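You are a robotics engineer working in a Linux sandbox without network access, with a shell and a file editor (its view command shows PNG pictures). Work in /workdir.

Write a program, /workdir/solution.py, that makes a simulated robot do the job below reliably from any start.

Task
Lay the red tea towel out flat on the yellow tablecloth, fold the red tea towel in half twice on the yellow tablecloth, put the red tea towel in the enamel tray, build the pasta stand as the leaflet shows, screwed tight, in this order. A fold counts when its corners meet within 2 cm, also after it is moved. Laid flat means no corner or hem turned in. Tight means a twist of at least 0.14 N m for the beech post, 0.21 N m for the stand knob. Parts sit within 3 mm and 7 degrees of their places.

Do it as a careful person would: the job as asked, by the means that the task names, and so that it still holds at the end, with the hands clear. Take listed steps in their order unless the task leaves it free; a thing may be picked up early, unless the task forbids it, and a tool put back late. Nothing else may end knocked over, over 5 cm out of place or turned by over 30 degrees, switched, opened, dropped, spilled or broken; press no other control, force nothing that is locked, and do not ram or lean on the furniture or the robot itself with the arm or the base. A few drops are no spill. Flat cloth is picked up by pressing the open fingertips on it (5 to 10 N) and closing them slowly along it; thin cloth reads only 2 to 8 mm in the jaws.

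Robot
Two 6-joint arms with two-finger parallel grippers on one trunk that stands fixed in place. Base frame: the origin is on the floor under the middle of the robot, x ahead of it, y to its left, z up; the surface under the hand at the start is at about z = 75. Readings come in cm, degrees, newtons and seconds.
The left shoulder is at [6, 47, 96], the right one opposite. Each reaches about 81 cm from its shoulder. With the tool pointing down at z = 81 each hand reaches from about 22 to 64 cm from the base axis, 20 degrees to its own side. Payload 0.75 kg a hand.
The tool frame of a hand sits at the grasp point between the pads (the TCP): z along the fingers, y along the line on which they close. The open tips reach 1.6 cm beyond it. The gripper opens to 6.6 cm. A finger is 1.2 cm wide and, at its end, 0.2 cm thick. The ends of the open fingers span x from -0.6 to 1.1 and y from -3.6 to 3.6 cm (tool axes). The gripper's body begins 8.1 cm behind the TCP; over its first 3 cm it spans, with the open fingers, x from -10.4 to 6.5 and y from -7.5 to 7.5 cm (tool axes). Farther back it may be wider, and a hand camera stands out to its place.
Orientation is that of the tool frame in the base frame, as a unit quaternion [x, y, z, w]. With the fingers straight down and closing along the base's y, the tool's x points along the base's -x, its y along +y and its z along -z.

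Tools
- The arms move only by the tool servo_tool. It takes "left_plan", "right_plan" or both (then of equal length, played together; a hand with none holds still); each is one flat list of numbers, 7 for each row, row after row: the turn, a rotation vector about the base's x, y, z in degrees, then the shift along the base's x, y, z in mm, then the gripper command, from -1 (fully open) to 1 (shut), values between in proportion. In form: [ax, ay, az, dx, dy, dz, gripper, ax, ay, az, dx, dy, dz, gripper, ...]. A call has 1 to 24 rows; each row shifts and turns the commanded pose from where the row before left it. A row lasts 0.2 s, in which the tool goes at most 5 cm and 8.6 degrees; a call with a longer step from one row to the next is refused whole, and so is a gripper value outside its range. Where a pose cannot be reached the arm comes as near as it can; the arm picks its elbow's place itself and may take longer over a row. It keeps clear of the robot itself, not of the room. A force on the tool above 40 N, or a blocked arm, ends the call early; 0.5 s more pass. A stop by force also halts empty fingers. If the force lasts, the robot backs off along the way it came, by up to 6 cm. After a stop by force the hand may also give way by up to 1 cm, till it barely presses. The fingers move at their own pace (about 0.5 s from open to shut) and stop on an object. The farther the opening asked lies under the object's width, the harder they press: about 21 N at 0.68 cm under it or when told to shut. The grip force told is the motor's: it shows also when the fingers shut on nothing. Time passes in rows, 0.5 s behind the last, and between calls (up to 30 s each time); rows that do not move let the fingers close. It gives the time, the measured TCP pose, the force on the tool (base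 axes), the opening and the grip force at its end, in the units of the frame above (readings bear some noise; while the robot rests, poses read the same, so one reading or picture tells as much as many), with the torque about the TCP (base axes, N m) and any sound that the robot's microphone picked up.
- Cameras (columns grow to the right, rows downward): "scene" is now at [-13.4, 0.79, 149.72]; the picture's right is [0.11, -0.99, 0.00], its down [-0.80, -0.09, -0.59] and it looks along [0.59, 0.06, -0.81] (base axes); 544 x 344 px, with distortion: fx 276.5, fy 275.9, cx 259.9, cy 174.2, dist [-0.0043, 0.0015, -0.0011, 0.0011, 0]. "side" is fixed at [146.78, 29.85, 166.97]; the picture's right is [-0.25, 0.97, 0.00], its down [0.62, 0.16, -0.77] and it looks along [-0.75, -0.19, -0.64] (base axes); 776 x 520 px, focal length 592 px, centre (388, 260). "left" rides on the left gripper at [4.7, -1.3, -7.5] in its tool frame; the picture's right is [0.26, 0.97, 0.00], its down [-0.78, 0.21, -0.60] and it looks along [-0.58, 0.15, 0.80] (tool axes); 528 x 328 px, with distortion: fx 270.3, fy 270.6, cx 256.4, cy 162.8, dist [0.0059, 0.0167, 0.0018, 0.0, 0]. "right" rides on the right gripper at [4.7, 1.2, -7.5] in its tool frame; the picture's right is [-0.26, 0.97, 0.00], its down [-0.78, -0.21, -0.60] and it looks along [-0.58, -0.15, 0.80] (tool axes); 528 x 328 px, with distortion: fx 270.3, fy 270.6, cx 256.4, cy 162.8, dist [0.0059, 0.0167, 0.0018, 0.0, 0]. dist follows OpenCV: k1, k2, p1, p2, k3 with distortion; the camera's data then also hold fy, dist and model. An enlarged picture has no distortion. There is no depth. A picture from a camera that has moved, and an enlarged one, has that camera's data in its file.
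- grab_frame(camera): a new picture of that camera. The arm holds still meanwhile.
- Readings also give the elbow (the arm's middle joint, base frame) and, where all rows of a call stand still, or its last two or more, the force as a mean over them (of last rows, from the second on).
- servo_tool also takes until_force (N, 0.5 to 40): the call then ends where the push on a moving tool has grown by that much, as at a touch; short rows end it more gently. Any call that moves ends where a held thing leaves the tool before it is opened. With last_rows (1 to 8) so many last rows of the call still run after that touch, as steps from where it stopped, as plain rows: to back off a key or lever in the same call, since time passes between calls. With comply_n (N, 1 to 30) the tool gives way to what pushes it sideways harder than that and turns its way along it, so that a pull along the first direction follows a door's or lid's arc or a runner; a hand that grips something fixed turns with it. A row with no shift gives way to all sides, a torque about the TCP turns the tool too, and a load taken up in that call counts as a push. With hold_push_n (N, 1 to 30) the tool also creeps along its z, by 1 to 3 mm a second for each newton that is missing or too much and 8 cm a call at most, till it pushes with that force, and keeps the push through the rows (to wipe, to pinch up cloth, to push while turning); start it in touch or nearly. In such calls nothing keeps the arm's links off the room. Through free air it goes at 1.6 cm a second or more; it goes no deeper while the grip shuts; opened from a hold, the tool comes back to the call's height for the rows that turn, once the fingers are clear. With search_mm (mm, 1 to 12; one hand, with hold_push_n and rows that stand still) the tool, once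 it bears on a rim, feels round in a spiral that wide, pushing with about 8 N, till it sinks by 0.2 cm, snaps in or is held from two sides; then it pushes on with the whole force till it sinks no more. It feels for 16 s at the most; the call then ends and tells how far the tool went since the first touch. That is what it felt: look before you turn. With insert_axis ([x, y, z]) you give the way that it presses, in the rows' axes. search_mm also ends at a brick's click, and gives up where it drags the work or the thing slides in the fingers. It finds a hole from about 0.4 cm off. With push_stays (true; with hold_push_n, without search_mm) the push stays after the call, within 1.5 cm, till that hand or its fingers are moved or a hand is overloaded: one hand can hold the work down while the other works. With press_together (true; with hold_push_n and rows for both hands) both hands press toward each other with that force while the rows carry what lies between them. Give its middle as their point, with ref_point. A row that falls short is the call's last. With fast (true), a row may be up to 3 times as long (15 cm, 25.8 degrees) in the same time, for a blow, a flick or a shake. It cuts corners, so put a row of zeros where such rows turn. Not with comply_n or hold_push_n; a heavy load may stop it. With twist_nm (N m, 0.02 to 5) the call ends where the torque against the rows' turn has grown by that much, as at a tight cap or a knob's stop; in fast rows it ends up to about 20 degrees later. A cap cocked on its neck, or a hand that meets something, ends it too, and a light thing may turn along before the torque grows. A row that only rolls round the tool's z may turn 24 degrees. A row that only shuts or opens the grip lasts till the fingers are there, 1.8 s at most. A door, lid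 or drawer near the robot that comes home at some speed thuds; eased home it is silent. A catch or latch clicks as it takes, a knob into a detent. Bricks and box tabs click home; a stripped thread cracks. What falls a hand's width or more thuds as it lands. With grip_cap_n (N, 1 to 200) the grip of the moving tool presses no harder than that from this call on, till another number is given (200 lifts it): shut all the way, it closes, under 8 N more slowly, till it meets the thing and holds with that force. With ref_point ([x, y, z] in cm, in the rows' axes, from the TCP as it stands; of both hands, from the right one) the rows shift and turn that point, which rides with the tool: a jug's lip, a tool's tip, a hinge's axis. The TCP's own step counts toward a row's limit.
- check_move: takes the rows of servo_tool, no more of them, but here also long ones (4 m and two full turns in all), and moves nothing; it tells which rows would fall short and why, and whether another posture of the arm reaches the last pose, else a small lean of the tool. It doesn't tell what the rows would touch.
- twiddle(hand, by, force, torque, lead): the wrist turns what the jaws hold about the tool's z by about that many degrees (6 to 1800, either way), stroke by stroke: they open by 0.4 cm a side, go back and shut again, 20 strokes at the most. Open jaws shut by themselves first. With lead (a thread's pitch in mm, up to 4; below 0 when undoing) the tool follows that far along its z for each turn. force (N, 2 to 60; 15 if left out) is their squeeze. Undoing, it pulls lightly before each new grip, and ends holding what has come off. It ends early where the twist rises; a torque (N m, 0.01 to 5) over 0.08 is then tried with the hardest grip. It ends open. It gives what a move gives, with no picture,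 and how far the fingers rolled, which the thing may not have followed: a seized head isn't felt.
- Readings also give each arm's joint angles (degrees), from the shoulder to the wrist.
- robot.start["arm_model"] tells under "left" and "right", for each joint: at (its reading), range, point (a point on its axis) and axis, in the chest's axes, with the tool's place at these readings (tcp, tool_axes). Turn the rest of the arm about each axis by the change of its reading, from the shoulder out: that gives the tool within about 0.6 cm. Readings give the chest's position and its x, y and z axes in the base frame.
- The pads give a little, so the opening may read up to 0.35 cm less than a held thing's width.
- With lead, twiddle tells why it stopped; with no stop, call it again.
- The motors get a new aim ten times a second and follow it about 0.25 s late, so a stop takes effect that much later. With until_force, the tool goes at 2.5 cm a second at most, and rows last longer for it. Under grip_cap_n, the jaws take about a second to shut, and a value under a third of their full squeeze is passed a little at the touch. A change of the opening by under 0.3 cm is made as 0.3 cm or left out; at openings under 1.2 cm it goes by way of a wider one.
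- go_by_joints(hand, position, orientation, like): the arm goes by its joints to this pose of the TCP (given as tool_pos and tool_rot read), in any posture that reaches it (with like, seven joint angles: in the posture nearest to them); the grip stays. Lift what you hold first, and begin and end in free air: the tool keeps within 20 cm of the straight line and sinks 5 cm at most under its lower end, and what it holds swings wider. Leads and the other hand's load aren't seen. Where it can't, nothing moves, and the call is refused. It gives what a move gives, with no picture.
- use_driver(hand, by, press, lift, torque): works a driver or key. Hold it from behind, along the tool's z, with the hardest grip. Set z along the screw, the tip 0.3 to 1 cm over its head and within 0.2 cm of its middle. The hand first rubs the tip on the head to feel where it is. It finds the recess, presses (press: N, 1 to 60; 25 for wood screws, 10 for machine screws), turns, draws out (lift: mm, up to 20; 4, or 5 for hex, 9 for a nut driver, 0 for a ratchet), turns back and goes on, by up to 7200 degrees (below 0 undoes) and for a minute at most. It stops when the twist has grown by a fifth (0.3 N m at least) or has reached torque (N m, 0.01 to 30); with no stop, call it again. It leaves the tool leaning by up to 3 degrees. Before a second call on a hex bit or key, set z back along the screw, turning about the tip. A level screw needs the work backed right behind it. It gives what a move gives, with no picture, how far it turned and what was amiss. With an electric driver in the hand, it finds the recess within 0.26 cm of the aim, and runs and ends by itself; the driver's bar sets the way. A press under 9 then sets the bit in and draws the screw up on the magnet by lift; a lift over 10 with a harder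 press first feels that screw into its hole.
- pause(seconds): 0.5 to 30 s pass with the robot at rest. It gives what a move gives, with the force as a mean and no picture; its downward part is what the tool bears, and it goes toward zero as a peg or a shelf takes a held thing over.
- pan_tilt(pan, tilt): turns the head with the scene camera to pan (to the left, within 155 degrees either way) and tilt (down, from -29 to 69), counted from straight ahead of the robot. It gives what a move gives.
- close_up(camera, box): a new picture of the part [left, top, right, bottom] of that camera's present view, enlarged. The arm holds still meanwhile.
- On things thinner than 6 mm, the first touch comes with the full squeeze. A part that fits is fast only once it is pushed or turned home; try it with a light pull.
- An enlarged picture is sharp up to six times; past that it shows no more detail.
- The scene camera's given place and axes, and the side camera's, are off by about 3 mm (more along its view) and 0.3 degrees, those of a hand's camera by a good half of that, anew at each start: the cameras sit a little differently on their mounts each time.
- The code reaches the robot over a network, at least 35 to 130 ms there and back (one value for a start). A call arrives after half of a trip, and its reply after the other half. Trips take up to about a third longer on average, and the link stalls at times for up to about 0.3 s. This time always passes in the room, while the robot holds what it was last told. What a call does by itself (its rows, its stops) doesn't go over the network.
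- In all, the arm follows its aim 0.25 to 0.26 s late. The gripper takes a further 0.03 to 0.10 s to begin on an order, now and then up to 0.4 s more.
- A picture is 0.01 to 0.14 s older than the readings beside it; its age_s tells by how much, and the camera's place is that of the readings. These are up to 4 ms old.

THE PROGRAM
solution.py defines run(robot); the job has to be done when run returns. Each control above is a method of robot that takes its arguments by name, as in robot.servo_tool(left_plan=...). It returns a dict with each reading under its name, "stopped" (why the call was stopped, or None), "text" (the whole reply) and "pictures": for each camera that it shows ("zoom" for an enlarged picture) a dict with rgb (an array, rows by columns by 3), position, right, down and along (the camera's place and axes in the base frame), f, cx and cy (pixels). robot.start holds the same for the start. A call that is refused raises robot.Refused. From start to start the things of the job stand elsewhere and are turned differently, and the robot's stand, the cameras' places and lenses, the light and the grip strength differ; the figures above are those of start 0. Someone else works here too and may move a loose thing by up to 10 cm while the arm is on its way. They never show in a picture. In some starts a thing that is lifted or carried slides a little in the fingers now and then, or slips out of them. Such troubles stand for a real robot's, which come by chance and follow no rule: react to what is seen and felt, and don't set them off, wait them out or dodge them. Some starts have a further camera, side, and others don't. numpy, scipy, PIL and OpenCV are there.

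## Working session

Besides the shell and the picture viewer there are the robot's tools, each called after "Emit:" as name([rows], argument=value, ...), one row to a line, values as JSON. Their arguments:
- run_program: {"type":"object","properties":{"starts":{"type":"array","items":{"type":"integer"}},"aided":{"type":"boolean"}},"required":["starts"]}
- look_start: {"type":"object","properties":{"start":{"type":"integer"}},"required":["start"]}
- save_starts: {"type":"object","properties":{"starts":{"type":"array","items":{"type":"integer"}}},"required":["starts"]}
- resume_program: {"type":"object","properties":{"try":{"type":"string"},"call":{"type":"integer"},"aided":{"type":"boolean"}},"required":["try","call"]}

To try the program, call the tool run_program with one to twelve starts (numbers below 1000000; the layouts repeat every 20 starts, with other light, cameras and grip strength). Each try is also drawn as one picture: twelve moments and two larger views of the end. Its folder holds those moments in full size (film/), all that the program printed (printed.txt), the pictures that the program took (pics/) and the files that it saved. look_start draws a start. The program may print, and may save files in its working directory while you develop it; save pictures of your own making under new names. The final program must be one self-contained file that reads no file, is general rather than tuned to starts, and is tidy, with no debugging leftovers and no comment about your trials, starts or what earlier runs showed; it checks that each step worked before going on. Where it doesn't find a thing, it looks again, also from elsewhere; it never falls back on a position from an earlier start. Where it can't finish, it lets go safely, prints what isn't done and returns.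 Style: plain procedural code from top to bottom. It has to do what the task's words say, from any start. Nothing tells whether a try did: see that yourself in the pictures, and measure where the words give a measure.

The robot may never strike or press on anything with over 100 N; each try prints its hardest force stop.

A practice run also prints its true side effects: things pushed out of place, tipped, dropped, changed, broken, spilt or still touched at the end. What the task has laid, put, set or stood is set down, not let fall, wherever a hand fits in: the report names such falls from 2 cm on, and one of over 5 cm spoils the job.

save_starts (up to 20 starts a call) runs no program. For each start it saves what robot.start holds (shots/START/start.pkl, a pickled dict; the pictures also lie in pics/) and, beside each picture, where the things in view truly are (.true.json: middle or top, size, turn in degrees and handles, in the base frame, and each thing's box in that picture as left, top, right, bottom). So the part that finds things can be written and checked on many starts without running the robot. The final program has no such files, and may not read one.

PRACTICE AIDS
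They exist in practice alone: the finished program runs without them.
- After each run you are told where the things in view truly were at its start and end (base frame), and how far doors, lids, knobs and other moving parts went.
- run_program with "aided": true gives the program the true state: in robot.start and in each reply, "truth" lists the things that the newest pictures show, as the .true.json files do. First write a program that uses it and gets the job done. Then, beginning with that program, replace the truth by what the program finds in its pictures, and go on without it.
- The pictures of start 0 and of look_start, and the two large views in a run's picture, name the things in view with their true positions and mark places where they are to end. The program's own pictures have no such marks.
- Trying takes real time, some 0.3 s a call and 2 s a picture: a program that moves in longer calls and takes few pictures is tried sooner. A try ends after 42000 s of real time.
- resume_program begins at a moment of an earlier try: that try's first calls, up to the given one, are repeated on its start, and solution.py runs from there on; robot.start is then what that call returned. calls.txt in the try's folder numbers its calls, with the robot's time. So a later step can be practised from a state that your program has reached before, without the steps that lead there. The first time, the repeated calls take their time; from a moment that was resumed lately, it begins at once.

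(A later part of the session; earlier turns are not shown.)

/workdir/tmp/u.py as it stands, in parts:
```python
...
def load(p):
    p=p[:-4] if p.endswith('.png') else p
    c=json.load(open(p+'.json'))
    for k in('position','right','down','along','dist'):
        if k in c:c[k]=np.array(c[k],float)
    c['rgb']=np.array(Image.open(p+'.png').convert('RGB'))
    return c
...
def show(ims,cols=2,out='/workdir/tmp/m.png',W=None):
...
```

```bash
cd /workdir && cat src/parts.py src/e9.py src/e12.py; cat tmp/v.py tmp/z.py
```

```text
# ---------------------------------------------------------------- the parts of the stand

def stack(*pieces):
    """Cylinders on the z axis, each as (from, to, radius, rims)."""
    return [drum(low * UP, high * UP, radius, rims) for low, high, radius, rims in pieces]


# Each part has its own z along its axis, and its origin at its lower end (a rod: in its middle).
SHAPES = dict(
    foot=stack((0.05, 1.9, 6.5, (1, 1)), (2.0, 3.35, 0.4, (1, 0))),
    hub=[octagon(2.78, 0, 2.2), ring(2.2 * UP, UP, 0.64)] + [ring(2.78 * heading(45 * k) + 1.1 * UP, heading(45 * k), 0.53) for k in range(8)],
    washer=stack((0, 0.4, 1.3, (1, 1))) + [ring(0.4 * UP, UP, 0.35)],
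    knob=stack((0, 1.3, 0.95, (1, 0)), (1.7, 2.55, 1.48, (1, 1))),
    post=stack((0, 19.85, 1.1, (1, 1)), (19.85, 22.0, 0.6, (0, 1)), (22.0, 23.65, 0.3, (0, 1))),
    rod=stack((-7.1, 7.1, 0.5, (1, 1))))
LYING = ("post", "rod")
BEYOND = dict(post=stack((-4, -0.3, 1.1, (0, 0)), (20.3, 24, 1.1, (0, 0))),  # where the sides of a long part must have ended
              rod=stack((-10.5, -7.6, 0.5, (0, 0)), (7.6, 10.5, 0.5, (0, 0))))
SPOTS = dict(  # points on each part whose colour tells it from other things
    foot=[4 * heading(45 * k) + 2 * UP for k in range(8)], hub=[1.7 * heading(45 * k) + 2.2 * UP for k in range(8)],
    washer=[0.85 * heading(45 * k) + 0.4 * UP for k in range(8)], knob=[0.9 * heading(45 * k) + 2.3 * UP for k in range(8)],
    post=[z * UP for z in range(2, 18, 2)], rod=[z * UP for z in np.linspace(-6, 6, 8)])
CLEAR = dict(foot=0.62, hub=0.38, washer=0.72, knob=0.68, post=0.66, rod=0.72)  # the share of its outline that a part has to show
USUAL = dict(foot=0.9, hub=0.9, washer=1.7, knob=0.9, post=2.7, rod=2.1)  # height of the origin over the table as the kit is laid out


def lying(yaw):
    """The axes of a part that lies level and points toward yaw."""
    return rot(yaw * UP) @ rot((0, 90, 0))


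def extent(kind, p, R):
    """Points that span the part."""
    return np.array([c + r * side * a for s in placed(SHAPES[kind], p, R) for c, n, r in s["circles"] for a in across(n) for side in (-1, 1)])


def top_view(pic, z, cell, area):
    """The picture laid on the level z: its rows run along x and its columns along y. Also the places and which of them it shows."""
    x, y = np.meshgrid(np.arange(*area[0], cell), np.arange(*area[1], cell), indexing="ij")
    points = np.dstack([x, y, np.full_like(x, z)])
    pixels = project(pic, points)
    return sample(pic["rgb"], pixels), points, inside(pic, pixels, 1)


def seen_area(pic, z):
    corners = on_level(pic, np.array([(0, 0), (1, 0), (0, 1), (1, 1)]) * pic["size"], z)
    return [(max(corners[:, k].min(), low), min(corners[:, k].max(), high)) for k, (low, high) in enumerate(((15, 80), (-50, 78)))]


def candidates(pic, kind, count):
    """The poses of a part whose outlines fit the picture's edges best."""
    z, cell = TABLE + USUAL[kind], dict(post=0.25, foot=0.25, rod=0.17).get(kind, 0.14)
    level = z + SPOTS[kind][0][2] * (kind not in LYING)
    rgb, points, shown = top_view(pic, level, cell, seen_area(pic, level))
    gx, gy = slopes(dict(rgb=rgb), 1.3)
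    field = ((gy + 1j * gx) ** 2).sum(-1) * shown
    field /= abs(field) + 0.04
    middle = at_height(points[shown].mean(0), z)
    poses = dict(post=[lying(a) for a in range(0, 360, 3)], rod=[lying(a) for a in range(0, 180, 3)],
                 hub=[rot(a * UP) for a in (0, 15, 30)]).get(kind, [LEVEL])
    size = [cv2.getOptimalDFTSize(n + 180) for n in field.shape]
    spectrum, best, which = fft.fft2(field.astype(np.complex64), size), np.zeros(field.shape), np.zeros(field.shape, int)
    for k, R in enumerate(poses):
        pattern, total = np.zeros(size, np.complex64), None
        for shapes, weight in ((SHAPES[kind], 1), (BEYOND.get(kind, ()), -1)):
            _, pixels, normals = edges(dict(pic, covers=()), placed(shapes, middle, R), spacing=1.5)
            if len(pixels):
                at, total = on_level(pic, pixels, level), total or len(pixels)
                along = unit(on_level(pic, pixels + normals[:, ::-1] * (0.1, -0.1), level) - at)
                cells = tuple(np.round((at - middle)[:, :2] / cell).astype(int).T)
                np.add.at(pattern, cells, -weight * (along[:, 0] + 1j * along[:, 1]) ** 2 / total)
        score = fft.ifft2(spectrum * fft.fft2(pattern).conj()).real[:field.shape[0], :field.shape[1]]
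        which[score > best] = k
        best = np.maximum(best, score)
    found = []
    rows, columns = np.nonzero((best == cv2.dilate(best, np.ones((9, 9)))) & (best > 0.15))
    for k in np.argsort(-best[rows, columns])[:400]:
        p, R = at_height(points[rows[k], columns[k]], z), poses[which[rows[k], columns[k]]]
        if len(found) < count and not any(overlap(kind, (p, R), f) for f in found) and right_colour(pic, kind, p, R):
            found.append((p, R, best[rows[k], columns[k]]))
    return [f for f in found if inside(pic, project(pic, extent(kind, *f[:2]))).all()]


def overlap(kind, a, b):
    gap = a[0] - b[0]
    if kind in LYING:
        return abs(gap @ a[1][:, 2]) < 12 and norm(np.cross(gap, a[1][:, 2])) < 1.6 or norm(gap) < 2
    return norm(gap) < 2


def colour(pic, kind, p, R):
    """Of the points on a part: brightness, and green and blue as shares of red."""
    pixels = project(pic, p + np.array(SPOTS[kind]) @ R.T)
    r, g, b = sample(pic["rgb"], pixels[:, None])[:, 0].T + 5.0
    return r, g / r, b / r


def right_colour(pic, kind, p, R):
    bright, green, blue = (np.median(c) for c in colour(pic, kind, p, R))
    if kind == "knob":
        return np.sort(colour(pic, kind, p, R)[1])[-3] < 0.7 and blue > 0.6 * green
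    if kind in LYING:
        return bright > 110 and 0.66 < green < 1.02 and blue < 0.93 * green
    if kind == "foot":
        return bright > 120 and blue > 0.75
    hole = project(pic, p + np.array([0.15 * heading(90 * k) * k / 2 + SPOTS[kind][0][2] * UP for k in range(5)]) @ R.T)
    return green > 0.6 and sample(pic["rgb"], hole[:, None])[..., 0].min() < 0.62 * bright


def refine(pics, kind, p, R, reach=0.5, sink=0.0, covers=()):
    """The pose of a part that stands or lies level, from pictures, and the share of its outline found."""
    spin = dict(hub=10, post=4, rod=5).get(kind, 0)
    return fit(pics, SHAPES[kind], p, R, (1, 1, sink, 0, 0, spin), reach, covers)[:3]


def search(pics, kind, count=1, taken=()):
    """Finds up to count parts of a kind in pictures of the scene camera, and checks each in a close-up."""
    hopes = sorted((c for pic in pics for c in candidates(pic, kind, count + len(taken) + 4)), key=lambda c: -c[2])
    found, tried, views = [], list(taken), []
    for p, R, _ in hopes:
        if len(found) == count or len(tried) > len(taken) + count + 3 or any(overlap(kind, (p, R), t) for t in tried):
            continue
        tried.append((p, R))
        points = extent(kind, p, R)
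        view = next((v for v in views if inside(v, project(v, points), 8).all()), None) or look("scene", points, 3)
        views.append(view)
        p, R, share = refine([view], kind, p, R)
        if share > CLEAR[kind] and right_colour(view, kind, p, R):
            found.append((p, R))
    return found


def known_shapes(but=None):
    return [s for name, (p, R) in S["parts"].items() if name != but for s in placed(SHAPES[kind_of(name)], p, R)]


def kind_of(name):
    return name.split()[0]


# ---------------------------------------------------------------- finding the arms' errors

def sight(pic, reach):
    """Notes where the known parts put the camera of a hand's picture."""
    centre = np.mean([p for p, _ in S["parts"].values()], 0)
    shapes, tries = placed(known_shapes(), -centre, LEVEL), []
    for roll in (0, -2.5, 2.5, -5, 5)[:5 if reach > 1.5 else 1]:
        tries.append(fit([pic], shapes, centre, rot(roll * pic["axes"][:, 2]), (1, 1, 1, 4, 4, 4), reach))
    p, R, share, firmness = fit([pic], shapes, *max(tries, key=lambda t: t[2])[:2], (2, 2, 2, 6, 6, 6), 0.2)
    values, vectors = np.linalg.eigh(firmness)
    weight = vectors * np.sqrt(1 / (1 / np.maximum(values, 1e-6) + 0.06 ** 2))
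    pic["sight"] = (R.T @ (pic["eye"] - p) + centre, R.T @ pic["axes"], centre, weight) if share > 0.5 else None
    return share


def solve_errors(hand):
    """The errors of an arm that explain best where its camera was seen to be."""
    mount = S["mount"][hand]
    likely = vec(0.7, 1, 1, 2, 2, 2, 0.6, 0.6, 0.6, 0.4, 0.4, 0.6, 0.6, 0.6)

    def misfit(errors):
        out = [errors / likely]
        for pic in S["sights"][hand]:
            if pic["sight"]:
                eye, axes, centre, weight = pic["sight"]
                p, R, _ = actual(hand, pic["q"], errors)
                turn = R @ mount["axes"] @ axes.T
                out.append(np.r_[turn @ (centre - eye) + p + R @ mount["eye"] - centre, rotvec(turn)] @ weight)
        return np.concatenate(out)

    result = least_squares(misfit, S["errors"][hand], loss="soft_l1", f_scale=2)
    S["errors"][hand] = result.x
    return result.fun[14:]


def calibrate(hand, views):
    """Looks at the known parts from several postures and works out the arm's errors."""
    centre = np.mean([p for p, _ in S["parts"].values()], 0)
    for dx, dy, yaw, lean, distance in views:
        p, R = viewpoint(hand, centre + vec(dx, dy, 0), yaw, lean, distance)
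        p = drawn_in(hand, p, R)
        if posture(hand, p, R) is not None:
            travel({hand: (p, R)}, step=4.0)
            pic = look(hand)
            check_mount(hand, pic)
            sure = sum(bool(old["sight"]) for old in S["sights"][hand]) > 1
            sight(mounted(pic), 1.2 if sure else 2.5)
            S["sights"][hand].append(pic)
            solve_errors(hand)
    for pic in S["sights"][hand]:
        sight(mounted(pic), 0.6)
    return solve_errors(hand)


def table_views():
    """Pictures of the scene camera that cover the whole work area."""
    return [look("scene", box_corners((22, 70), ys, (TABLE,))) for ys in ((-44, 16), (6, 66))]


def survey():
    """Finds all parts of the stand."""
    park()
    point_head(8, 50)
    views, S["parts"] = table_views(), {}
    for kind in SHAPES:
        for k, found in enumerate(search(views, kind, 8 if kind == "rod" else 1)):
            S["parts"][f"rod {k}" if kind == "rod" else kind] = found


VIEWS = dict(right=((3, 0, 0, 0, 25), (3, 2, 95, 0, 25), (3, 10, 50, 30, 30), (0, -6, -35, 10, 22), (5, -2, 130, 0, 23), (5, 0, -60, -10, 27), (0, 10, 75, 40, 28)),
             left=((3, 10, -50, 0, 24), (3, 10, -120, 5, 26), (0, 8, -80, 30, 34), (3, 13, 5, 0, 25), (3, 10, -40, 30, 30), (3, 14, -90, 0, 27), (3, 14, -165, 0, 25)))

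def run(robot):
    fresh(robot)
    m = tw('start'); tray = tray_in(m['pic']); S['tray'] = tray
    Y = 13.2
    move_tray(tray, (vec(tray[0][0], Y + 37.5 + 12, TABLE), 0))
    goal = rectangle(vec(43.5, Y + 13.5, TABLE), 0, TOWEL)
    pull_corner(matched(m['corners'], goal), goal, 0); aside()
    c = matched(tw('nr')['corners'], goal)
    v = unit(c[3] - c[0]); u = np.cross(v, UP); yaw = bearing(v)
    pinch(dict(right=(c[0] + 1.8 * u + 1.0 * v, yaw), left=(c[3] + 1.8 * u - 2.5 * v, yaw))); hs('pinched')
    span = apart(tips('left'), tips('right'))
    def edge(x, h, y=Y + 2.5): return (vec(x, y, 0), h, 90), (vec(x, y + span, 0), h, 90)
    both([((tips('right'), 2, yaw), (tips('left'), 2, yaw)), edge(34, 14), edge(34, 28), edge(30, 36.5)], 3.5); hs('hang'); tw('hang', 1)
    both([edge(*s) for s in ((37, 36.5), (43, 36.5), (46, 36), (45.9, 35.5), (45, 30), (42, 24), (38, 18), (34, 12.5), (30, 8), (28, 4), (28, 3))], 14, fast=True)
    hs('laid'); let_go('left'); aside(); tw('laid', 1); checkpoint('laid')
    t = tc(); u = unit(at_height(t[1] - t[0], 0)); v = np.cross(UP, u); yaw = bearing(u)
    pinch(dict(left=(t[1] - 1.3 * u + 1.8 * v, yaw))); hs('pinched')
    span = 37.5 - 4.05 - 1.3 - 0.7
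    r, l = tips('right'), tips('left')
    def turned(x, h, a, s=span, dx=0): return (vec(x + dx, Y + 4, 0), h + abs(dx) * 0 + 2.5 * (h > 20), 90 - a), (vec(x, Y + 4, 0) + s * heading(a), h, a)
    both([((r, 4, 90), (l, 2, yaw)), turned(27, 14, 0, span - 3), turned(28, 26, 15), turned(34, 26, 45), turned(42, 26, 70), turned(48, 25, 90)], 3); hs('hang2'); tw('hang2', 1)
    both([turned(48, 22.5, 90), turned(43, 18, 90, dx=-1), turned(35, 10, 90, dx=-2), turned(27.5, 2.5, 90, dx=-2.7)]); hs('down2'); tw('down2', 1)
    let_go('left', 'right'); aside('right'); aside()
    m = tw('flat', 1); checkpoint('flat')

def run(robot):
    again(robot, 31); Y = 13.2
    span = apart(tips('left'), tips('right')) + 0.8
    def edge(x, h, y=2.0, dx=0, dh=0): return (vec(x, Y + y, 0), h, 90), (vec(x + dx, Y + y + span, 0), h + dh, 90)
    path = ((25, 37.5, 0), (35, 37.5, 1.2), (45, 37.5, 2.4), (50, 37.2, 3), (50, 34.5, 3), (47, 27, 3), (43, 20, 3), (38, 14, 3), (34, 9, 3), (31, 5, 2.5), (29, 3.5, 2.5), (28.9, 3.5, 2.5))
    both([edge(*path[0], dx=-1)], 1.5); call('pause', seconds=1.0); hs('start')
    both([edge(*s, dx=-1) for s in path[1:]], 14.5, fast=True)
    let_go('left', 'right'); aside('right'); aside(); tw('laid', 1); checkpoint('laid')
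    if truth('tea towel')['lies_open'] < 0.93: return
    t = tc(); far = (t[1] + t[2]) / 2; u = heading(bearing(t[2] - t[1]) - 90)
    if far[0] < 61.5:
        slide(far - 3 * u, vec(62.5 - 3, Y + 13.8, 0), bearing(u), -bearing(u)); aside(); tw('flat', 1)
    checkpoint('flat')
    c = tc(); v = unit(at_height(c[3] - c[0], 0)); u = np.cross(v, UP); yaw = bearing(v)
    if not pinch(dict(right=(c[0] + INSET * u + 1.0 * v, yaw), left=(c[3] + INSET * u - 1.5 * v, yaw))): return hs('empty')
    hs('pinched')
    span = apart(tips('left'), tips('right')); inset = (tips('right') - c[0]) @ v
    if not both([((tips('right'), 2, yaw), (tips('left'), 2, yaw)), edge(27.5, 12, 1.5), edge(27, 23.5, 1.5), edge(27, 18, 1.5), edge(28, 15, 1.5)]): return hs('lost')
    hs('back'); tw('back', 1); checkpoint('back')
    t = tc(); v = unit(at_height(t[2] - t[1], 0)); u = np.cross(v, UP); yaw = bearing(v)
    o = (t[1] + t[2]) / 2 - (27.1 / 2 - inset) * v
    def over(d, h): return (o - d * u, h, yaw), (o - d * u + span * v, h, yaw)
    both([over(13, 12), over(8.5, 8), over(BITE, 3.5)], 2); both([over(BITE, 3)], 1); hs('over'); tw('over', 1)
    let_go('left', 'right'); aside('right'); aside(); m = tw('fold1', 1); checkpoint('fold1')
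    c = matched(m['corners'], rectangle(m['corners'].mean(0), 0, (19, 27)))
    v = unit(c[2] + c[3] - c[0] - c[1])
    a, b = 0.45 * c[0] + 0.55 * c[1], 0.45 * c[3] + 0.55 * c[2]
    w = norm(b - a); mid = (a + b) / 2
    drag(a + INSET * v, v, [(mid + d * v, z) for d, z in ((-6, 5), (-1, 8), (4, 7), (w / 2 - BITE, 3.5))]); aside()
    tw('fold2', 1); checkpoint('fold2')
import sys;sys.path.insert(0,'/workdir/tmp')
from u import *
# v.py COLS W [pattern] [run]: kept pictures of the last run
run=sys.argv[4] if len(sys.argv)>4 else sorted(glob.glob('/workdir/runs/*'))[-1]
pats=(sys.argv[3] if len(sys.argv)>3 else '*').split(',')
fs=sorted({f for p in pats for f in glob.glob(f'{run}/pic_{p}.pkl')})
ims=[]
for f in fs:
    p=pickle.load(open(f,'rb'));W=int(sys.argv[2])
    im=p['rgb'] if isinstance(p,dict) else p
    im=cv2.resize(im,(W,int(im.shape[0]*W/im.shape[1])),interpolation=cv2.INTER_AREA if W<im.shape[1] else cv2.INTER_LINEAR)
    cv2.putText(im,os.path.basename(f)[4:-4],(3,14),0,.5,(0,0,255),1,cv2.LINE_AA);ims.append(im)
show(ims,int(sys.argv[1]))
import sys;sys.path.insert(0,'/workdir/tmp')
from u import *
# z.py COLS W pattern x0,x1,y0,y1 [run]: crops of kept scene pictures round a table area (side pictures: centre crop)
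run=sys.argv[5] if len(sys.argv)>5 else sorted(glob.glob('/workdir/runs/*'))[-1]
fs=sorted({f for p in sys.argv[3].split(',') for f in glob.glob(f'{run}/pic_{p}.pkl')})
fs=fs or sorted(glob.glob(f'{run}/pic_*.pkl'))[-2:]
x0,x1,y0,y1=map(float,sys.argv[4].split(','));W=int(sys.argv[2]);ims=[]
for f in fs:
    p=pickle.load(open(f,'rb'))
    if isinstance(p,dict):
        P=np.array([(x,y,z) for x in(x0,x1) for y in(y0,y1) for z in (75,79)]);c=(P-p['eye'])@p['axes'];px=np.c_[p['cx']+p['f']*c[:,0]/c[:,2],p['cy']+p['f']*c[:,1]/c[:,2]]
        a=np.maximum(px.min(0),0).astype(int);b=px.max(0).astype(int);im=p['rgb'][a[1]:b[1],a[0]:b[0]]
    else:
        h,w=p.shape[:2];im=p[int(.2*h):int(.8*h),int(.2*w):int(.7*w)]
    s=min(W/im.shape[1],.8*W/im.shape[0]);im=cv2.resize(im,None,fx=s,fy=s,interpolation=cv2.INTER_CUBIC);o=np.zeros((int(.8*W)+1,W+1,3),np.uint8);o[:im.shape[0],:im.shape[1]]=im
    cv2.putText(o,os.path.basename(f)[4:-4],(3,14),0,.5,(0,0,255),1,cv2.LINE_AA);ims.append(o)
show(ims,int(sys.argv[1]))
```

View /workdir/start0/pics/000_side.png

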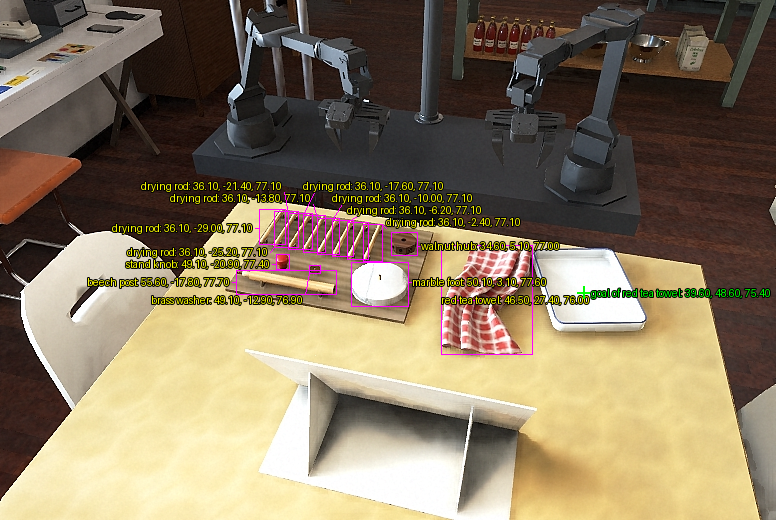

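```bash
cd /workdir && for r in 022 023 025 028; do echo == $r; cut -c1-230 runs/${r}_start0/log.txt | grep -v "^\S* \S*     " | tail -12; ls runs/${r}_start0 | grep pic_ | tr '\n' ' '; done; which gcc g++ cc clang; nproc
```

```text
== 022
[85#40 57] laid (array([23.8, 14. , 75.1, 60.8, 13.4, 75.1, 60.3, 41.2, 75.1, 24.3, 41.4, 75.1]), 1.0, 76.7) seen [24.2 40.2 24.  14.2 60.6 13.4 60.  41.2] 1002.2
[85#41 58] checkpoint laid
[100#50 83] flat (array([24.2, 13.8, 75.1, 61.9, 12.8, 75.1, 61.4, 40.8, 75.1, 24.6, 41.4, 75.9]), 1.0, 76.5) seen [61.  40.8 25.2 40.8 24.6 14.  61.6 13. ] 1010.12
[100#51 83] checkpoint flat
[124#60 145] back (array([27.4, 14.2, 88.1, 47.4, 13.8, 75.1, 46.3, 41.6, 75.1, 27.9, 39. , 92.5]), 0.57, 92.5) seen [29.  13.2 46.6 22.2 46.2 41.4 30.4 42.2] 416.76
[124#61 147] checkpoint back
[129#64 166] over (array([41.3, 14.8, 75.8, 47.6, 14.2, 75.1, 46.3, 41.6, 75.1, 41. , 40. , 80. ]), 0.48, 80.0) seen [30.8 12.8 45.8 14.8 46.2 40.8 29.8 40.6] 438.4
[141#72 190] fold1 (array([42.6, 14.4, 75.3, 47.6, 13.8, 75.1, 46.3, 41.6, 75.1, 38.2, 40.8, 77.2]), 0.5, 77.7) seen [30.6 13.  47.2 14.2 46.2 41.2 29.8 40.8] 471.96
[141#73 191] checkpoint fold1
[151#77 211]   stopped: servo_tool stopped in row 8 (left hand): the held thing left the tool; the commanded pose is now the measured one
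[162#83 254] fold2 (array([41.5, 40.6, 77.6, 46.9, 36.8, 78.6, 46.3, 41. , 75.1, 38.5, 39.2, 76.2]), 0.25, 79.1) seen [30.6 27.4 48.4 27.  47.2 41.  30.4 40.2] 240.08
[162#84 255] checkpoint fold2
pic_0040_laid.pkl pic_0041_laid_s.pkl pic_0050_flat.pkl pic_0051_flat_s.pkl pic_0060_back.pkl pic_0061_back_s.pkl pic_0064_over.pkl pic_0065_over_s.pkl pic_0072_fold1.pkl pic_0073_fold1_s.pkl pic_0083_fold2.pkl pic_0084_fold2_s.pkl == 023
[100#52 102] flat (array([24.2, 13.8, 75.1, 61.9, 12.8, 75.1, 61.4, 40.8, 75.1, 24.6, 41.4, 75.9]), 1.0, 76.5) seen [61.  40.8 25.2 40.8 24.8 14.  61.6 13. ] 1009.64
[128#64 198] hang (array([ 24.6,  16. , 109.1,  24.7,  15. ,  76.9,  27.5,  41.8,  77.4,  26.1,  41.6, 110.5]), 0.13, 111.6) seen [60.  69.8 29.2 43.4 26.8 15.2 61.8 29.4] 1151.8
[132#67 216] half (array([42.4, 15. , 88.5, 27.3, 13.8, 75.2, 29.1, 41.6, 75.1, 43.8, 41.2, 90.3]), 0.52, 91.3) seen [27.8 13.8 57.8 18.4 59.  48.2 29.  41.2] 859.2
[132#68 217] checkpoint half
[136#71 233] over (array([31.1, 15.6, 76.9, 27.3, 13.8, 75.3, 29.1, 41.6, 75.1, 33.6, 41.4, 78.6]), 0.5, 79.6) seen [47.4 41.2 29.2 41.2 27.4 14.4 40.8 18.2] 396.32
[147#78 251] fold1 (array([29.6, 14.8, 75.3, 27.3, 13.8, 75.3, 29.1, 41.6, 75.1, 28.5, 40.8, 76. ]), 0.5, 77.9) seen [27.4 14.2 45.4 12.8 47.4 41.2 29.  41.2] 528.04
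[147#79 252] checkpoint fold1
[163#85 312] up (array([31.4, 22.4, 77.1, 27.5, 14. , 75.2, 29.4, 41.2, 75.5, 35.2, 24.2, 76.1]), 0.31, 91.7) seen [27.6 14.2 44.  13.8 51.6 25.4 29.8 41.4] 457.96
[167#88 325] down (array([31.1, 22.4, 75.2, 27.5, 14. , 75.2, 29.4, 41.4, 75.3, 37.6, 24.6, 76.3]), 0.35, 80.5) seen [27.6 14.2 37.8 14.6 46.2 30.8 30.  41.4] 367.44
[172#93 338] fold2 (array([31.1, 22.4, 75.2, 27.5, 14. , 75.2, 29.4, 41.4, 75.3, 37.7, 24.4, 76.2]), 0.35, 81.0) seen [27.6 14.2 38.  14.4 46.6 31.8 29.8 41.4] 380.6
[172#94 339] checkpoint fold2
pic_0052_flat.pkl pic_0064_hang.pkl pic_0065_hang_s.pkl pic_0067_half.pkl pic_0068_half_s.pkl pic_0071_over.pkl pic_0072_over_s.pkl pic_0078_fold1.pkl pic_0079_fold1_s.pkl pic_0085_up.pkl pic_0086_up_s.pkl pic_0088_down.pkl pic_0089_down_s.pkl pic_0093_fold2.pkl pic_0094_fold2_s.pkl == 025
[146#78 132] turned (array([25.2, 29.2, 75.4, 24.6, 28.6, 75.2, 51. , 27.8, 75.6, 52.1, 29.8, 75.3]), 0.12, 93.8) seen [48.8 29.  61.  35.6 62.6 38.4 35.6 38. ] 108.4
[150#81 151] down (array([24.1, 29.8, 75.2, 23.4, 30.8, 75.1, 51.2, 30.8, 75.1, 50.9, 32.4, 75.9]), 0.48, 78.3) seen [24.2 15.2 50.6 16.8 50.6 32.2 23.8 30.6] 415.24
[162#89 172] fold1 (array([24.2, 29.8, 75.2, 23.5, 31. , 75.1, 51.2, 30.8, 75.1, 50.8, 32.6, 75.9]), 0.52, 77.1) seen [50.8 32.4 23.8 30.6 24.4 13.2 52.  14.2] 489.56
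[162#90 173] checkpoint fold1
[162#90 173] w [-0.39 -0.92  0.  ]
[162#91 173] [[23.5  30.95 75.1 ]
 [51.2  30.75 75.1 ]] [37.43 30.85 75.33] [38.19 14.45 75.33] [37.45 30.57 75.33]
[185#100 269] pinched2 (array([28.1, 32. , 75.1, 26.6, 31.6, 75.1, 51.2, 30.2, 75.1, 50. , 32.4, 75.3]), 0.43, 78.0) seen [25.8 14.  48.2 14.6 49.8 32.4 26.8 31.4] 389.4
[188#103 289] up2 (array([40.5, 31.8, 80.8, 40. , 32.2, 76.9, 41.5, 31. , 77.9, 40.4, 32.4, 79.2]), 0.16, 91.4) seen [32.2 17.6 47.4 16.4 54.8 34.6 40.8 32. ] 276.4
[192#106 313] down2 (array([32.8, 31.6, 76.8, 38.8, 31.8, 75.1, 39.1, 30.4, 75.3, 38.1, 32.8, 75.2]), 0.22, 81.2) seen [26.8 29.2 29.  17.2 36.2 19.6 37.  31. ] 97.64
[204#114 341] fold2 (array([32.8, 32.2, 76. , 39.1, 31.8, 75.1, 39.3, 30.2, 75.3, 38.3, 32.6, 75.4]), 0.26, 78.6) seen [28.8 13.4 40.4 14.2 39.  31.4 25.2 30.2] 233.96
[204#115 342] checkpoint fold2
pic_0052_flat.pkl pic_0063_back.pkl pic_0064_back_s.pkl pic_0071_pinched.pkl pic_0072_pinched_s.pkl pic_0074_up.pkl pic_0075_up_s.pkl pic_0078_turned.pkl pic_0079_turned_s.pkl pic_0081_down.pkl pic_0082_down_s.pkl pic_0089_fold1.pkl pic_0090_fold1_s.pkl pic_0100_pinched2.pkl pic_0101_pinched2_s.pkl pic_0103_up2.pkl pic_0104_up2_s.pkl pic_0106_down2.pkl pic_0107_down2_s.pkl pic_0114_fold2.pkl pic_0115_fold2_s.pkl == 028
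[120#60 87] pinched (array([27.1, 13.2, 75.1, 59.6, 13.2, 75.1, 58.4, 41.2, 75.1, 25.6, 41. , 75.7]), 0.89, 77.7) seen [27.6 13.2 59.2 17.8 58.  41.2 26.2 41. ] 835.04
[123#62 103] up (array([44.3, 15.2, 77.8, 44. , 14.4, 78. , 44.6, 41.6, 79.2, 44. , 42.6, 78.9]), 0.09, 97.4) seen [47.4 44.2 47.  15.4 65.6 22.4 64.4 56. ] 675.52
[130#66 129] turned (array([24.1, 31.2, 78.1, 25.2, 31.2, 75.5, 51.3, 28.4, 77.5, 51.4, 31.6, 77.5]), 0.11, 95.6) seen [60.2 41.2 36.6 41.8 25.8 32.6 62.2 37.4] 123.68
[134#69 149] down (array([22.9, 30.6, 75.2, 23.2, 30.6, 75.1, 49.2, 28.8, 75.1, 50.6, 31.8, 75.6]), 0.5, 78.7) seen [50.6 31.6 23.2 30.4 24.  14.4 51.2 16.4] 412.04
[147#77 176] fold1 (array([22.9, 30.4, 75.2, 23.2, 30.6, 75.1, 49.2, 28.8, 75.1, 50.6, 31.8, 75.6]), 0.52, 76.9) seen [50.6 31.6 23.4 30.2 23.6 12.2 51.6 13.6] 512.24
[147#78 177] checkpoint fold1
[147#79 178] [36.2  29.65 75.1 ] [36.05 13.79 75.1 ] [36.21 30.81 75.1 ]
[166#86 265] pinched2 (array([26.1, 31.2, 75.1, 24.6, 30.6, 75.1, 47. , 29.4, 75.1, 48.2, 32.4, 75.5]), 0.43, 77.8) seen [45.2 15.2 48.2 32.4 24.8 30.4 26.8 13.6] 358.56
[169#89 284] up2 (array([36.4, 29.6, 79.3, 31.7, 23.2, 75.1, 41.5, 22.8, 75.1, 37.8, 31.8, 77.6]), 0.17, 91.7) seen [37.4 12.  50.  19.8 52.  39.4 32.2 22.8] 303.32
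[173#92 309] down2 (array([33.1, 31. , 76. , 31.1, 22.6, 75.1, 40.7, 22.6, 75.1, 35.1, 32. , 75.1]), 0.28, 80.2) seen [37.6 30.4 28.4 33.  25.6 16.8 33.  18.4] 113.84
[186#100 345] fold2 (array([33.1, 31.2, 75.6, 31.1, 22.6, 75.1, 40.7, 22.6, 75.1, 35.1, 32. , 75.1]), 0.32, 79.1) seen [25.  12.4 38.2 11.6 36.8 32.4 22.8 30.8] 311.88
[186#101 346] checkpoint fold2
pic_0052_flat.pkl pic_0060_pinched.pkl pic_0062_up.pkl pic_0063_up_s.pkl pic_0066_turned.pkl pic_0067_turned_s.pkl pic_0069_down.pkl pic_0070_down_s.pkl pic_0077_fold1.pkl pic_0078_fold1_s.pkl pic_0086_pinched2.pkl pic_0087_pinched2_s.pkl pic_0089_up2.pkl pic_0090_up2_s.pkl pic_0092_down2.pkl pic_0093_down2_s.pkl pic_0100_fold2.pkl pic_0101_fold2_s.pkl 2which: no gcc in (/usr/local/sbin:/usr/local/bin:/usr/sbin:/usr/bin:/sbin:/bin)
which: no g++ in (/usr/local/sbin:/usr/local/bin:/usr/sbin:/usr/bin:/sbin:/bin)
which: no cc in (/usr/local/sbin:/usr/local/bin:/usr/sbin:/usr/bin:/sbin:/bin)
which: no clang in (/usr/local/sbin:/usr/local/bin:/usr/sbin:/usr/bin:/sbin:/bin)
```

```bash
cd /workdir && python3 - <<'E'
import sys;sys.path.insert(0,'/workdir/tmp')
from u import *
ims=[]
for run,pat in (('022','*over*,*fold1*'),('023','*over*,*fold1*'),('025','*fold1*,*up2*,*fold2*')):
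    fs=sorted({f for p in pat.split(',') for f in glob.glob(f'runs/{run}_start0/pic_{p}.pkl')})
    for f in fs:
        p=pickle.load(open(f,'rb'))
        if isinstance(p,dict): continue
        h,w=p.shape[:2];im=p[int(.15*h):int(.85*h),int(.15*w):int(.75*w)].copy()
        im=cv2.resize(im,(480,370),interpolation=cv2.INTER_CUBIC)
        cv2.putText(im,run+os.path.basename(f)[4:-4],(3,14),0,.5,(0,0,255),1,cv2.LINE_AA);ims.append(im)
show(ims,3)
E
```

```text
(no output)
```

View /workdir/tmp/m.png

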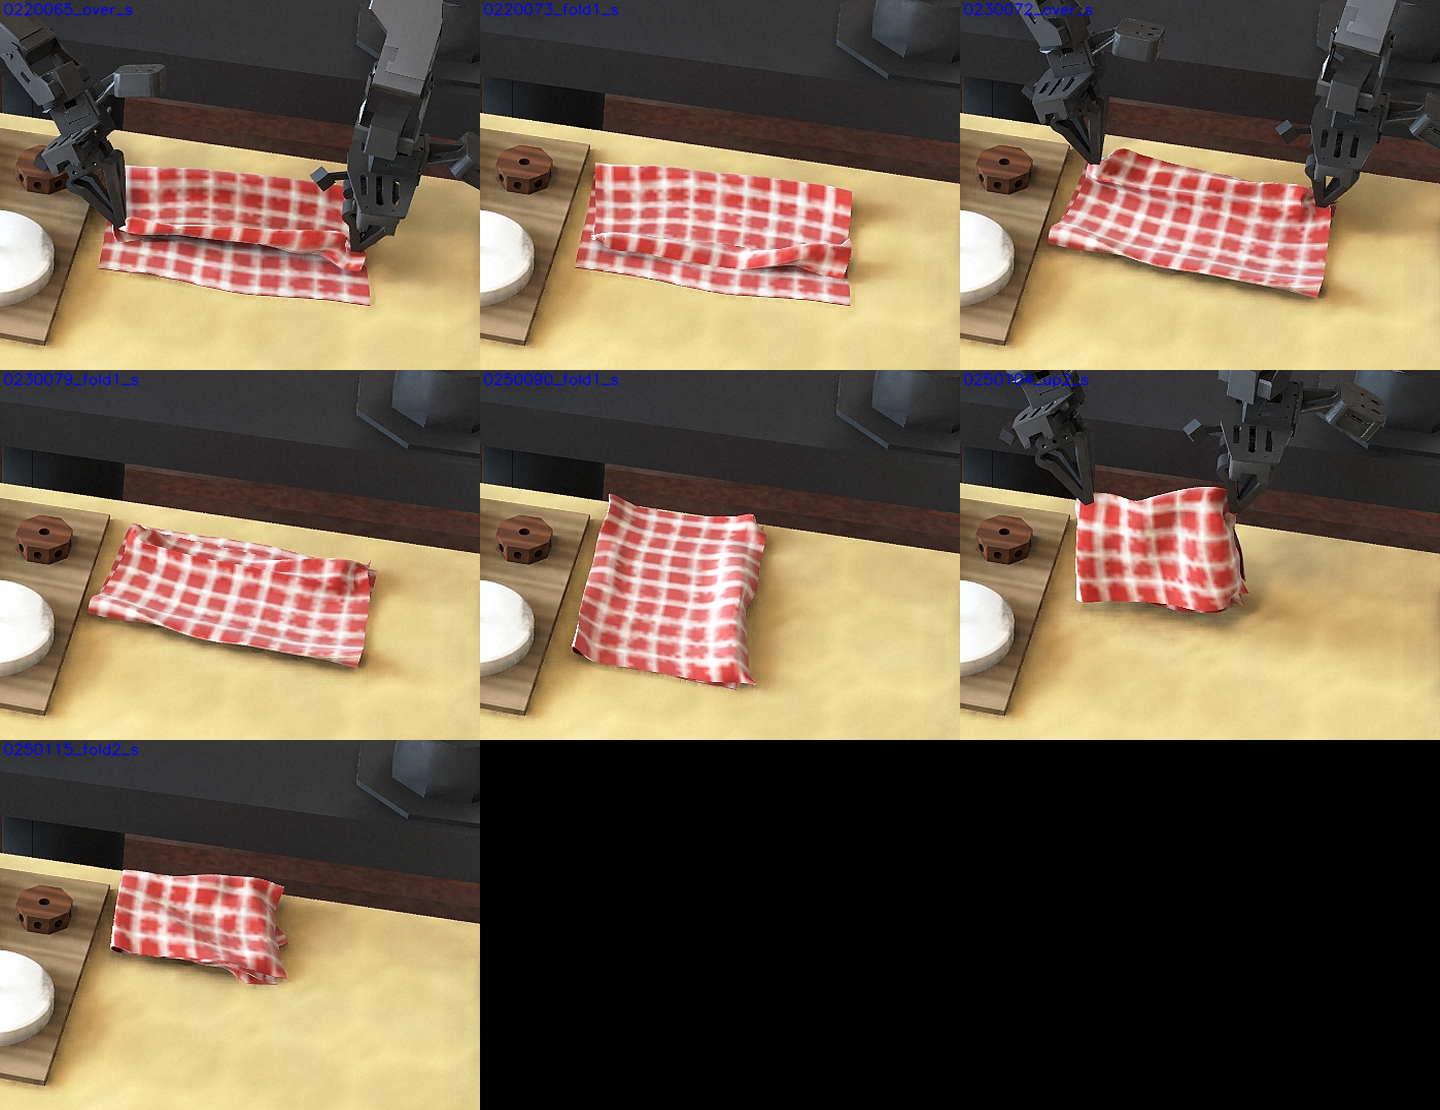

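```bash
cd /workdir && cut -c1-260 runs/031_start0/log.txt | head -40; echo; cut -c1-260 runs/028_start0/log.txt | head -14; echo; cut -c1-260 runs/030_start0/log.txt | head -40; cat src/e17.py
```

```text
[100#52 1] flat (array([24.2, 13.8, 75.1, 61.9, 12.8, 75.1, 61.4, 40.8, 75.1, 24.6, 41.4, 75.9]), 1.0, 76.5) seen [61.  40.8 25.2 40.8 24.6 14.  61.6 13. ] 1010.04
[100#53 1] [43.01 14.75 75.1 ] [42.59 38.65 75.1 ]
[110#58 31]     press left [42.5 38.6 75.1] t-0.70 o6.59 F[-0.2  0.6 12.7] right [43.  14.5 75.7] t-0.26 o6.48 F[-5.  -6.  10.3]
[111#59 38]     press left [42.4 38.6 75.1] t-0.61 o6.59 F[ 0.1  0.8 10.3] right [43.  14.5 75.7] t-0.28 o6.44 F[-10.1 -11.7  14.2]
[112#60 46]     press left [42.4 38.7 75.1] t-0.30 o6.55 F[-4.2  0.5  6.7] right [43.  14.5 75.8] t0.10 o6.52 F[-9.6 -9.8 10.6]
[113#61 54]     press left [42.4 38.7 75.1] t-0.27 o6.55 F[-7.7  2.  12.1] right [43.  14.5 75.8] t-0.06 o6.48 F[-7.8 -8.8 11.4]
[121#62 95]     pinched left [42.7 38.5 75.1] t-0.27 o0.29 F[-3.4  0.2 12. ] right [43.8 14.4 75.7] t0.01 o0.72 F[-0.6 -3.9 12. ]
[121#63 96] pinched (array([28.4, 13.2, 75.1, 60.9, 13. , 75.1, 60.1, 41.2, 75.1, 27.9, 41. , 75.7]), 0.87, 77.1) seen [59.8 41.  28.4 41.2 28.8 13.4 60.  17.2] 836.12
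[124#64 111]     up left [43.4 39.1 95.6] t-0.02 o0.29 F[-1.1 -0.2 -3.7] right [43.3 14.6 94.8] t-21.90 o0.25 F[-2.  -1.6 -3. ]
[124#65 112] up (array([45.3, 16. , 78.6, 43.7, 13.6, 77.7, 45. , 40.4, 76.9, 45. , 43.2, 81. ]), 0.1, 97.3) seen [47.  14.2 64.2 21.  65.2 55.8 47.4 41.6] 595.4
[130#68 146]     turned left [50.1 34.5 95.5] t10.53 o0.29 F[ 7.1 -2.8  1. ] right [25.3 30.6 94.9] t50.73 o0.25 F[5.  8.4 0.2]
[130#69 147] turned (array([25.8, 31.8, 80.3, 24.3, 32.4, 77.5, 51.3, 33.8, 76.7, 53.1, 34.8, 80.6]), 0.12, 97.2) seen [58.4 45.4 37.8 43.8 29.6 35.2 60.  42.4] 105.48
[132#71 157]     down left [49.8 15.8 77.7] t12.42 o0.29 F[-7.9  6.9 -0.1] right [24.8 14.4 78.1] t25.85 o0.22 F[-3.4 -9.3  0.9]
[132#72 158] down (array([25.1, 30.6, 75.3, 23.1, 31.4, 75.4, 50.7, 33.2, 75.1, 52.9, 30.2, 75.8]), 0.53, 79.5) seen [25.2 15.8 52.6 17.8 50.4 33.  23.4 31.4] 448.0
[139#76 174] fold1 (array([25.1, 30.6, 75.3, 23.1, 31.4, 75.4, 50.7, 33.2, 75.1, 52.9, 30.2, 75.8]), 0.55, 76.9) seen [50.4 33.  23.4 31.4 24.6 12.8 52.8 14.2] 553.84
[139#77 175] checkpoint fold1
[139#78 175] [36.9  32.35 75.25] [37.35 14.5  75.25] [36.95 30.21 75.25]
[145#81 187]     press left [31.3 59.1 92.8] t-1.13 o2.95 F[4.9 2.2 0.6] right [37.6 14.6 75.6] t-0.05 o6.59 F[-5.4 -9.6  7.9]
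[154#82 222]     pinchedr left [31.3 59.1 92.8] t-1.13 o2.95 F[ 5.5  2.4 -0.4] right [37.4 15.3 75.6] t-0.60 o0.68 F[-5.4 -4.3 12.2]
[154#83 224] pinchedr (array([25.3, 29.2, 75.3, 23. , 30.4, 75.2, 50.8, 33.4, 75.1, 53. , 30.2, 75.8]), 0.5, 80.8) seen [46.4 14.6 50.6 33.2 23.4 30.4 27.8 17.6] 424.36
[161#87 255]     press left [36.9 30.1 75.1] t-0.13 o4.97 F[-2.7  0.9 17.2] right [37.4 15.3 75.6] t-0.65 o0.68 F[-4.2 -2.8  9.7]
[164#88 270]     pinched2 left [37.  30.1 75.2] t-0.34 o0.68 F[ 3.5 -1.7 11.8] right [37.4 15.3 75.6] t-0.65 o0.68 F[-4.1 -4.  11.2]
[164#89 271] pinched2 (array([28.1, 30.2, 75.3, 24.7, 31.4, 75.2, 49.4, 34.2, 75.1, 51.2, 32. , 75.8]), 0.45, 80.9) seen [51.2 31.8 24.8 31.4 28.4 18.6 46.  16.8] 351.36
[167#91 286]     up2 left [41.1 31.1 89.7] t0.04 o0.25 F[-0.8 -1.4 -3.8] right [41.8 15.1 89.4] t-19.74 o0.18 F[-1.1 -0.5 -3. ]
[167#92 286] up2 (array([41.9, 30.2, 81.1, 28.9, 18.4, 75.3, 48.8, 30.8, 75.1, 42. , 32.2, 75.8]), 0.29, 91.2) seen [40.  11.6 56.8 20.8 53.6 38.  33.2 27. ] 429.12
[170#94 301]     down2 left [27.2 30.6 78.7] t-0.31 o0.25 F[ 4.6 -4.1 -2.9] right [27.6 14.6 78.9] t-8.44 o0.18 F[0.7 1.5 1.8]
[170#95 302] down2 (array([34.9, 29.8, 75.4, 28.3, 18. , 75.4, 47.9, 26.8, 75.1, 40.1, 33.8, 75.5]), 0.34, 80.8) seen [28.8 16.6 43.8 16.8 47.6 26.6 28.6 32. ] 166.88
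[176#99 316] fold2 (array([35. , 29.8, 75.1, 28.3, 18. , 75.2, 47.9, 26.8, 75.1, 40.2, 33.6, 75.6]), 0.36, 80.7) seen [40.  33.6 24.4 29.4 29.6 13.8 44.  14.8] 325.56
[176#100 317] checkpoint fold2

[100#52 1] flat (array([24.2, 13.8, 75.1, 61.9, 12.8, 75.1, 61.4, 40.8, 75.1, 24.6, 41.4, 75.9]), 1.0, 76.5) seen [61.  40.8 25.2 40.8 24.6 14.  61.6 13. ] 1010.04
[100#53 1] [43.01 14.85 75.1 ] [42.59 38.45 75.1 ]
[120#59 86]     pinched left [42.6 38.4 75.1] o0.43 F[0.7 0.3 9.2] right [43.3 15.2 75.7] o0.4 F[-4.6 -5.8  9.9]
[120#60 87] pinched (array([27.1, 13.2, 75.1, 59.6, 13.2, 75.1, 58.4, 41.2, 75.1, 25.6, 41. , 75.7]), 0.89, 77.7) seen [27.6 13.2 59.2 17.8 58.  41.2 26.2 41. ] 835.04
[123#61 102]     up left [42.7 39.2 95.8] o0.25 F[ 0.1 -0.2 -3.5] right [43.8 15.5 95.2] o0.25 F[-1.5 -1.6 -4.2]
[123#62 103] up (array([44.3, 15.2, 77.8, 44. , 14.4, 78. , 44.6, 41.6, 79.2, 44. , 42.6, 78.9]), 0.09, 97.4) seen [47.4 44.2 47.  15.4 65.6 22.4 64.4 56. ] 675.52
[130#65 128]     turned left [49.2 31.1 94. ] o0.25 F[ 4.4 -1.8  1.6] right [25.2 30.3 93. ] o0.25 F[ 1.  -0.3  2.2]
[130#66 129] turned (array([24.1, 31.2, 78.1, 25.2, 31.2, 75.5, 51.3, 28.4, 77.5, 51.4, 31.6, 77.5]), 0.11, 95.6) seen [60.2 41.2 36.6 41.8 25.8 32.6 62.2 37.4] 123.68
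[134#68 148]     down left [48.9 15.1 77.1] o0.25 F[-9.   6.7  1.2] right [24.9 14.  76.9] o0.25 F[ 4.   8.  -3.4]
[134#69 149] down (array([22.9, 30.6, 75.2, 23.2, 30.6, 75.1, 49.2, 28.8, 75.1, 50.6, 31.8, 75.6]), 0.5, 78.7) seen [50.6 31.6 23.2 30.4 24.  14.4 51.2 16.4] 412.04
[147#77 176] fold1 (array([22.9, 30.4, 75.2, 23.2, 30.6, 75.1, 49.2, 28.8, 75.1, 50.6, 31.8, 75.6]), 0.52, 76.9) seen [50.6 31.6 23.4 30.2 23.6 12.2 51.6 13.6] 512.24
[147#78 177] checkpoint fold1
[147#79 178] [36.2  29.65 75.1 ] [36.05 13.79 75.1 ] [36.21 30.81 75.1 ]
[166#85 263]     pinched2 left [36.4 31.1 75.1] o1.08 F[ 3.  -0.6 10.2] right [36.3 14.7 75.6] o0.47 F[-3.1 -4.8  8.3]

[100#52 1] flat (array([24.2, 13.8, 75.1, 61.9, 12.8, 75.1, 61.4, 40.8, 75.1, 24.6, 41.4, 75.9]), 1.0, 76.5) seen [61.  40.8 25.2 40.8 24.6 14.  61.6 13. ] 1010.04
[106#54 8]    hover left tips [52.89 37.58 75.23] y-axis [-1. -0.] tilt 0.65 F [ 0.5  0.9 14. ] M [0.09, -0.16, 0.05] o 6.44
[107#55 13]    down left tips [53.04 37.55 75.18] y-axis [-1. -0.] tilt 0.18 F [-9.1  2.9 23.8] M [0.05, -0.38, 0.0] o 6.41
[108#56 17]    press left tips [52.9  37.57 75.25] y-axis [-1. -0.] tilt 0.54 F [-3.6  1.  18.2] M [-0.02, -0.7, 0.03] o 6.59
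[109#57 22]    press left tips [52.8  37.58 75.26] y-axis [-1. -0.] tilt 0.83 F [ 2.6 -0.4 10.2] M [-0.05, -0.64, -0.02] o 6.59
[110#58 27]    press left tips [52.82 37.58 75.23] y-axis [-1. -0.] tilt 0.42 F [ 8.  -1.2  9.4] M [0.02, -0.24, -0.01] o 6.59
[112#59 32]    press left tips [52.82 37.59 75.2 ] y-axis [-1. -0.] tilt -0.20 F [ 7.9 -1.1 10. ] M [0.05, -0.02, 0.0] o 6.59
[119#60 65]    shut left tips [52.68 37.52 75.19] y-axis [-1.  0.] tilt -0.25 F [ 7.2 -1.2  9.9] M [0.02, 0.19, -0.07] o 0.68
[119#61 67] p (array([24.6, 15.2, 75.1, 62.3, 13.2, 75.1, 59.4, 41. , 75.1, 27. , 42.8, 76. ]), 0.96, 77.0) seen [62.  13.2 59.2 38.2 27.6 42.6 25.  15.4] 949.48
[120#62 72]    up left tips [52.4  37.66 76.77] y-axis [-1.  0.] tilt 0.82 F [-1.2 -0.7 -3.5] M [-0.07, -0.12, 0.06] o 0.25
[128#68 86]    hover left tips [32.77 37.71 75.4 ] y-axis [-1.  0.] tilt -0.04 F [ 1.  -0.7  3.5] M [0.02, 0.16, -0.04] o 6.59
[130#69 90]    down left tips [32.77 37.64 75.05] y-axis [-1.  0.] tilt -0.31 F [ 0.2  2.6 18.1] M [0.06, 0.46, -0.12] o 6.55
[131#70 95]    press left tips [32.71 37.65 75.05] y-axis [-1.  0.] tilt -0.13 F [ 2.5  1.4 12.3] M [-0.05, -0.09, -0.07] o 6.52
[139#71 127]    shut left tips [32.63 37.61 75.04] y-axis [-1.  0.] tilt 0.01 F [ 0.8 -0.8 10.4] M [0.02, 0.16, -0.02] o 0.58
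[139#72 128] p (array([23.5, 17.4, 75.1, 61.1, 13.8, 75.1, 60.4, 41.6, 75.1, 31. , 43. , 76.5]), 0.91, 78.0) seen [60.  41.6 31.  41.  23.8 17.4 60.8 14. ] 889.08
[140#73 135]    up left tips [32.86 37.68 77.11] y-axis [-1.  0.] tilt -0.43 F [-1.7 -0.2 -4.7] M [-0.05, -0.16, 0.03] o 0.22
[148#79 147]    hover left tips [42.79 37.48 75.18] y-axis [-1.  0.] tilt 0.45 F [ 1.1 -0.5  2.8] M [0.04, 0.1, 0.0] o 6.55
[149#80 151]    down left tips [42.91 37.47 75.04] y-axis [-1. -0.] tilt -0.22 F [-3.1  1.5 28.3] M [0.05, -0.09, 0.06] o 6.48
[150#81 155]    press left tips [42.79 37.48 75.12] y-axis [-1. -0.] tilt 0.06 F [ 0.9 -0.3 13.1] M [-0.07, -0.49, -0.01] o 6.59
[158#82 180]    shut left tips [42.83 37.44 75.09] y-axis [-1.  0.] tilt -0.02 F [ 1.8 -0.1  9.2] M [-0.09, -0.25, -0.01] o 0.76
[158#83 181] p (array([23.4, 17.2, 75.1, 60.9, 15.6, 75.1, 56.8, 43.2, 75.1, 29.8, 44.6, 75.5]), 0.9, 77.4) seen [56.6 40.8 30.  44.4 23.8 17.2 60.6 15.6] 852.2
[159#84 185]    up left tips [42.58 37.5  76.95] y-axis [-1.  0.] tilt 0.55 F [-0.1  0.5 -3. ] M [-0.03, -0.14, 0.05] o 0.22

def tilt(hand): return float(np.degrees(np.arcsin(pose(hand)[1][2, 1])))
def tl(name, hands):
    log('  ', name, *[f"{h} tips {tips(h).round(2)} y-axis {pose(h)[1][:2, 1].round(1)} tilt {tilt(h):.2f} F {S['force'][h].round(1)} M {S['reply'][h + '_moment']} o {S['opening'][h]}" for h in hands])
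def pinch(spots, gape=GAPE, level=True, push=7):
    hover(spots, gape); tl('hover', spots)
    follow(lines({h: [(pose(h)[0] + (TABLE - 0.3 - tips(h)[2]) * UP, pose(h)[1])] for h in spots}, 0.6)); tl('down', spots)
    for k in range(4):
        plans = {}
        for h in spots:
            y = pose(h)[1][:, 1]
            plans[h + '_plan'] = row((ORIGIN, LEVEL), (ORIGIN, turn_onto(y, at_height(y, 0)) if k and level else LEVEL), gape) + still([gape] * 2)
        call('servo_tool', **plans, hold_push_n=push, insert_axis=[0, 0, -1], push_stays=True); tl('press', spots)
        if not level or max(abs(tilt(h)) for h in spots) < 0.25: break
    press(spots, list(np.linspace(gape, 1.4, int(gape))) + [0, 0], push); tl('shut', spots)
    return min(S["opening"][hand] for hand in spots) > 0.08
def run(robot):
    again(robot, 51); tw('flat')
    for x, level in ((53, True), (33, True), (43, True)):
        pinch(dict(left=(vec(x, 37.5, 75), 90)), OPEN, level); tw('p')
        shift('left', 2 * UP); tl('up', ['left'])
        let_go('left', width=OPEN, lift=3)
```

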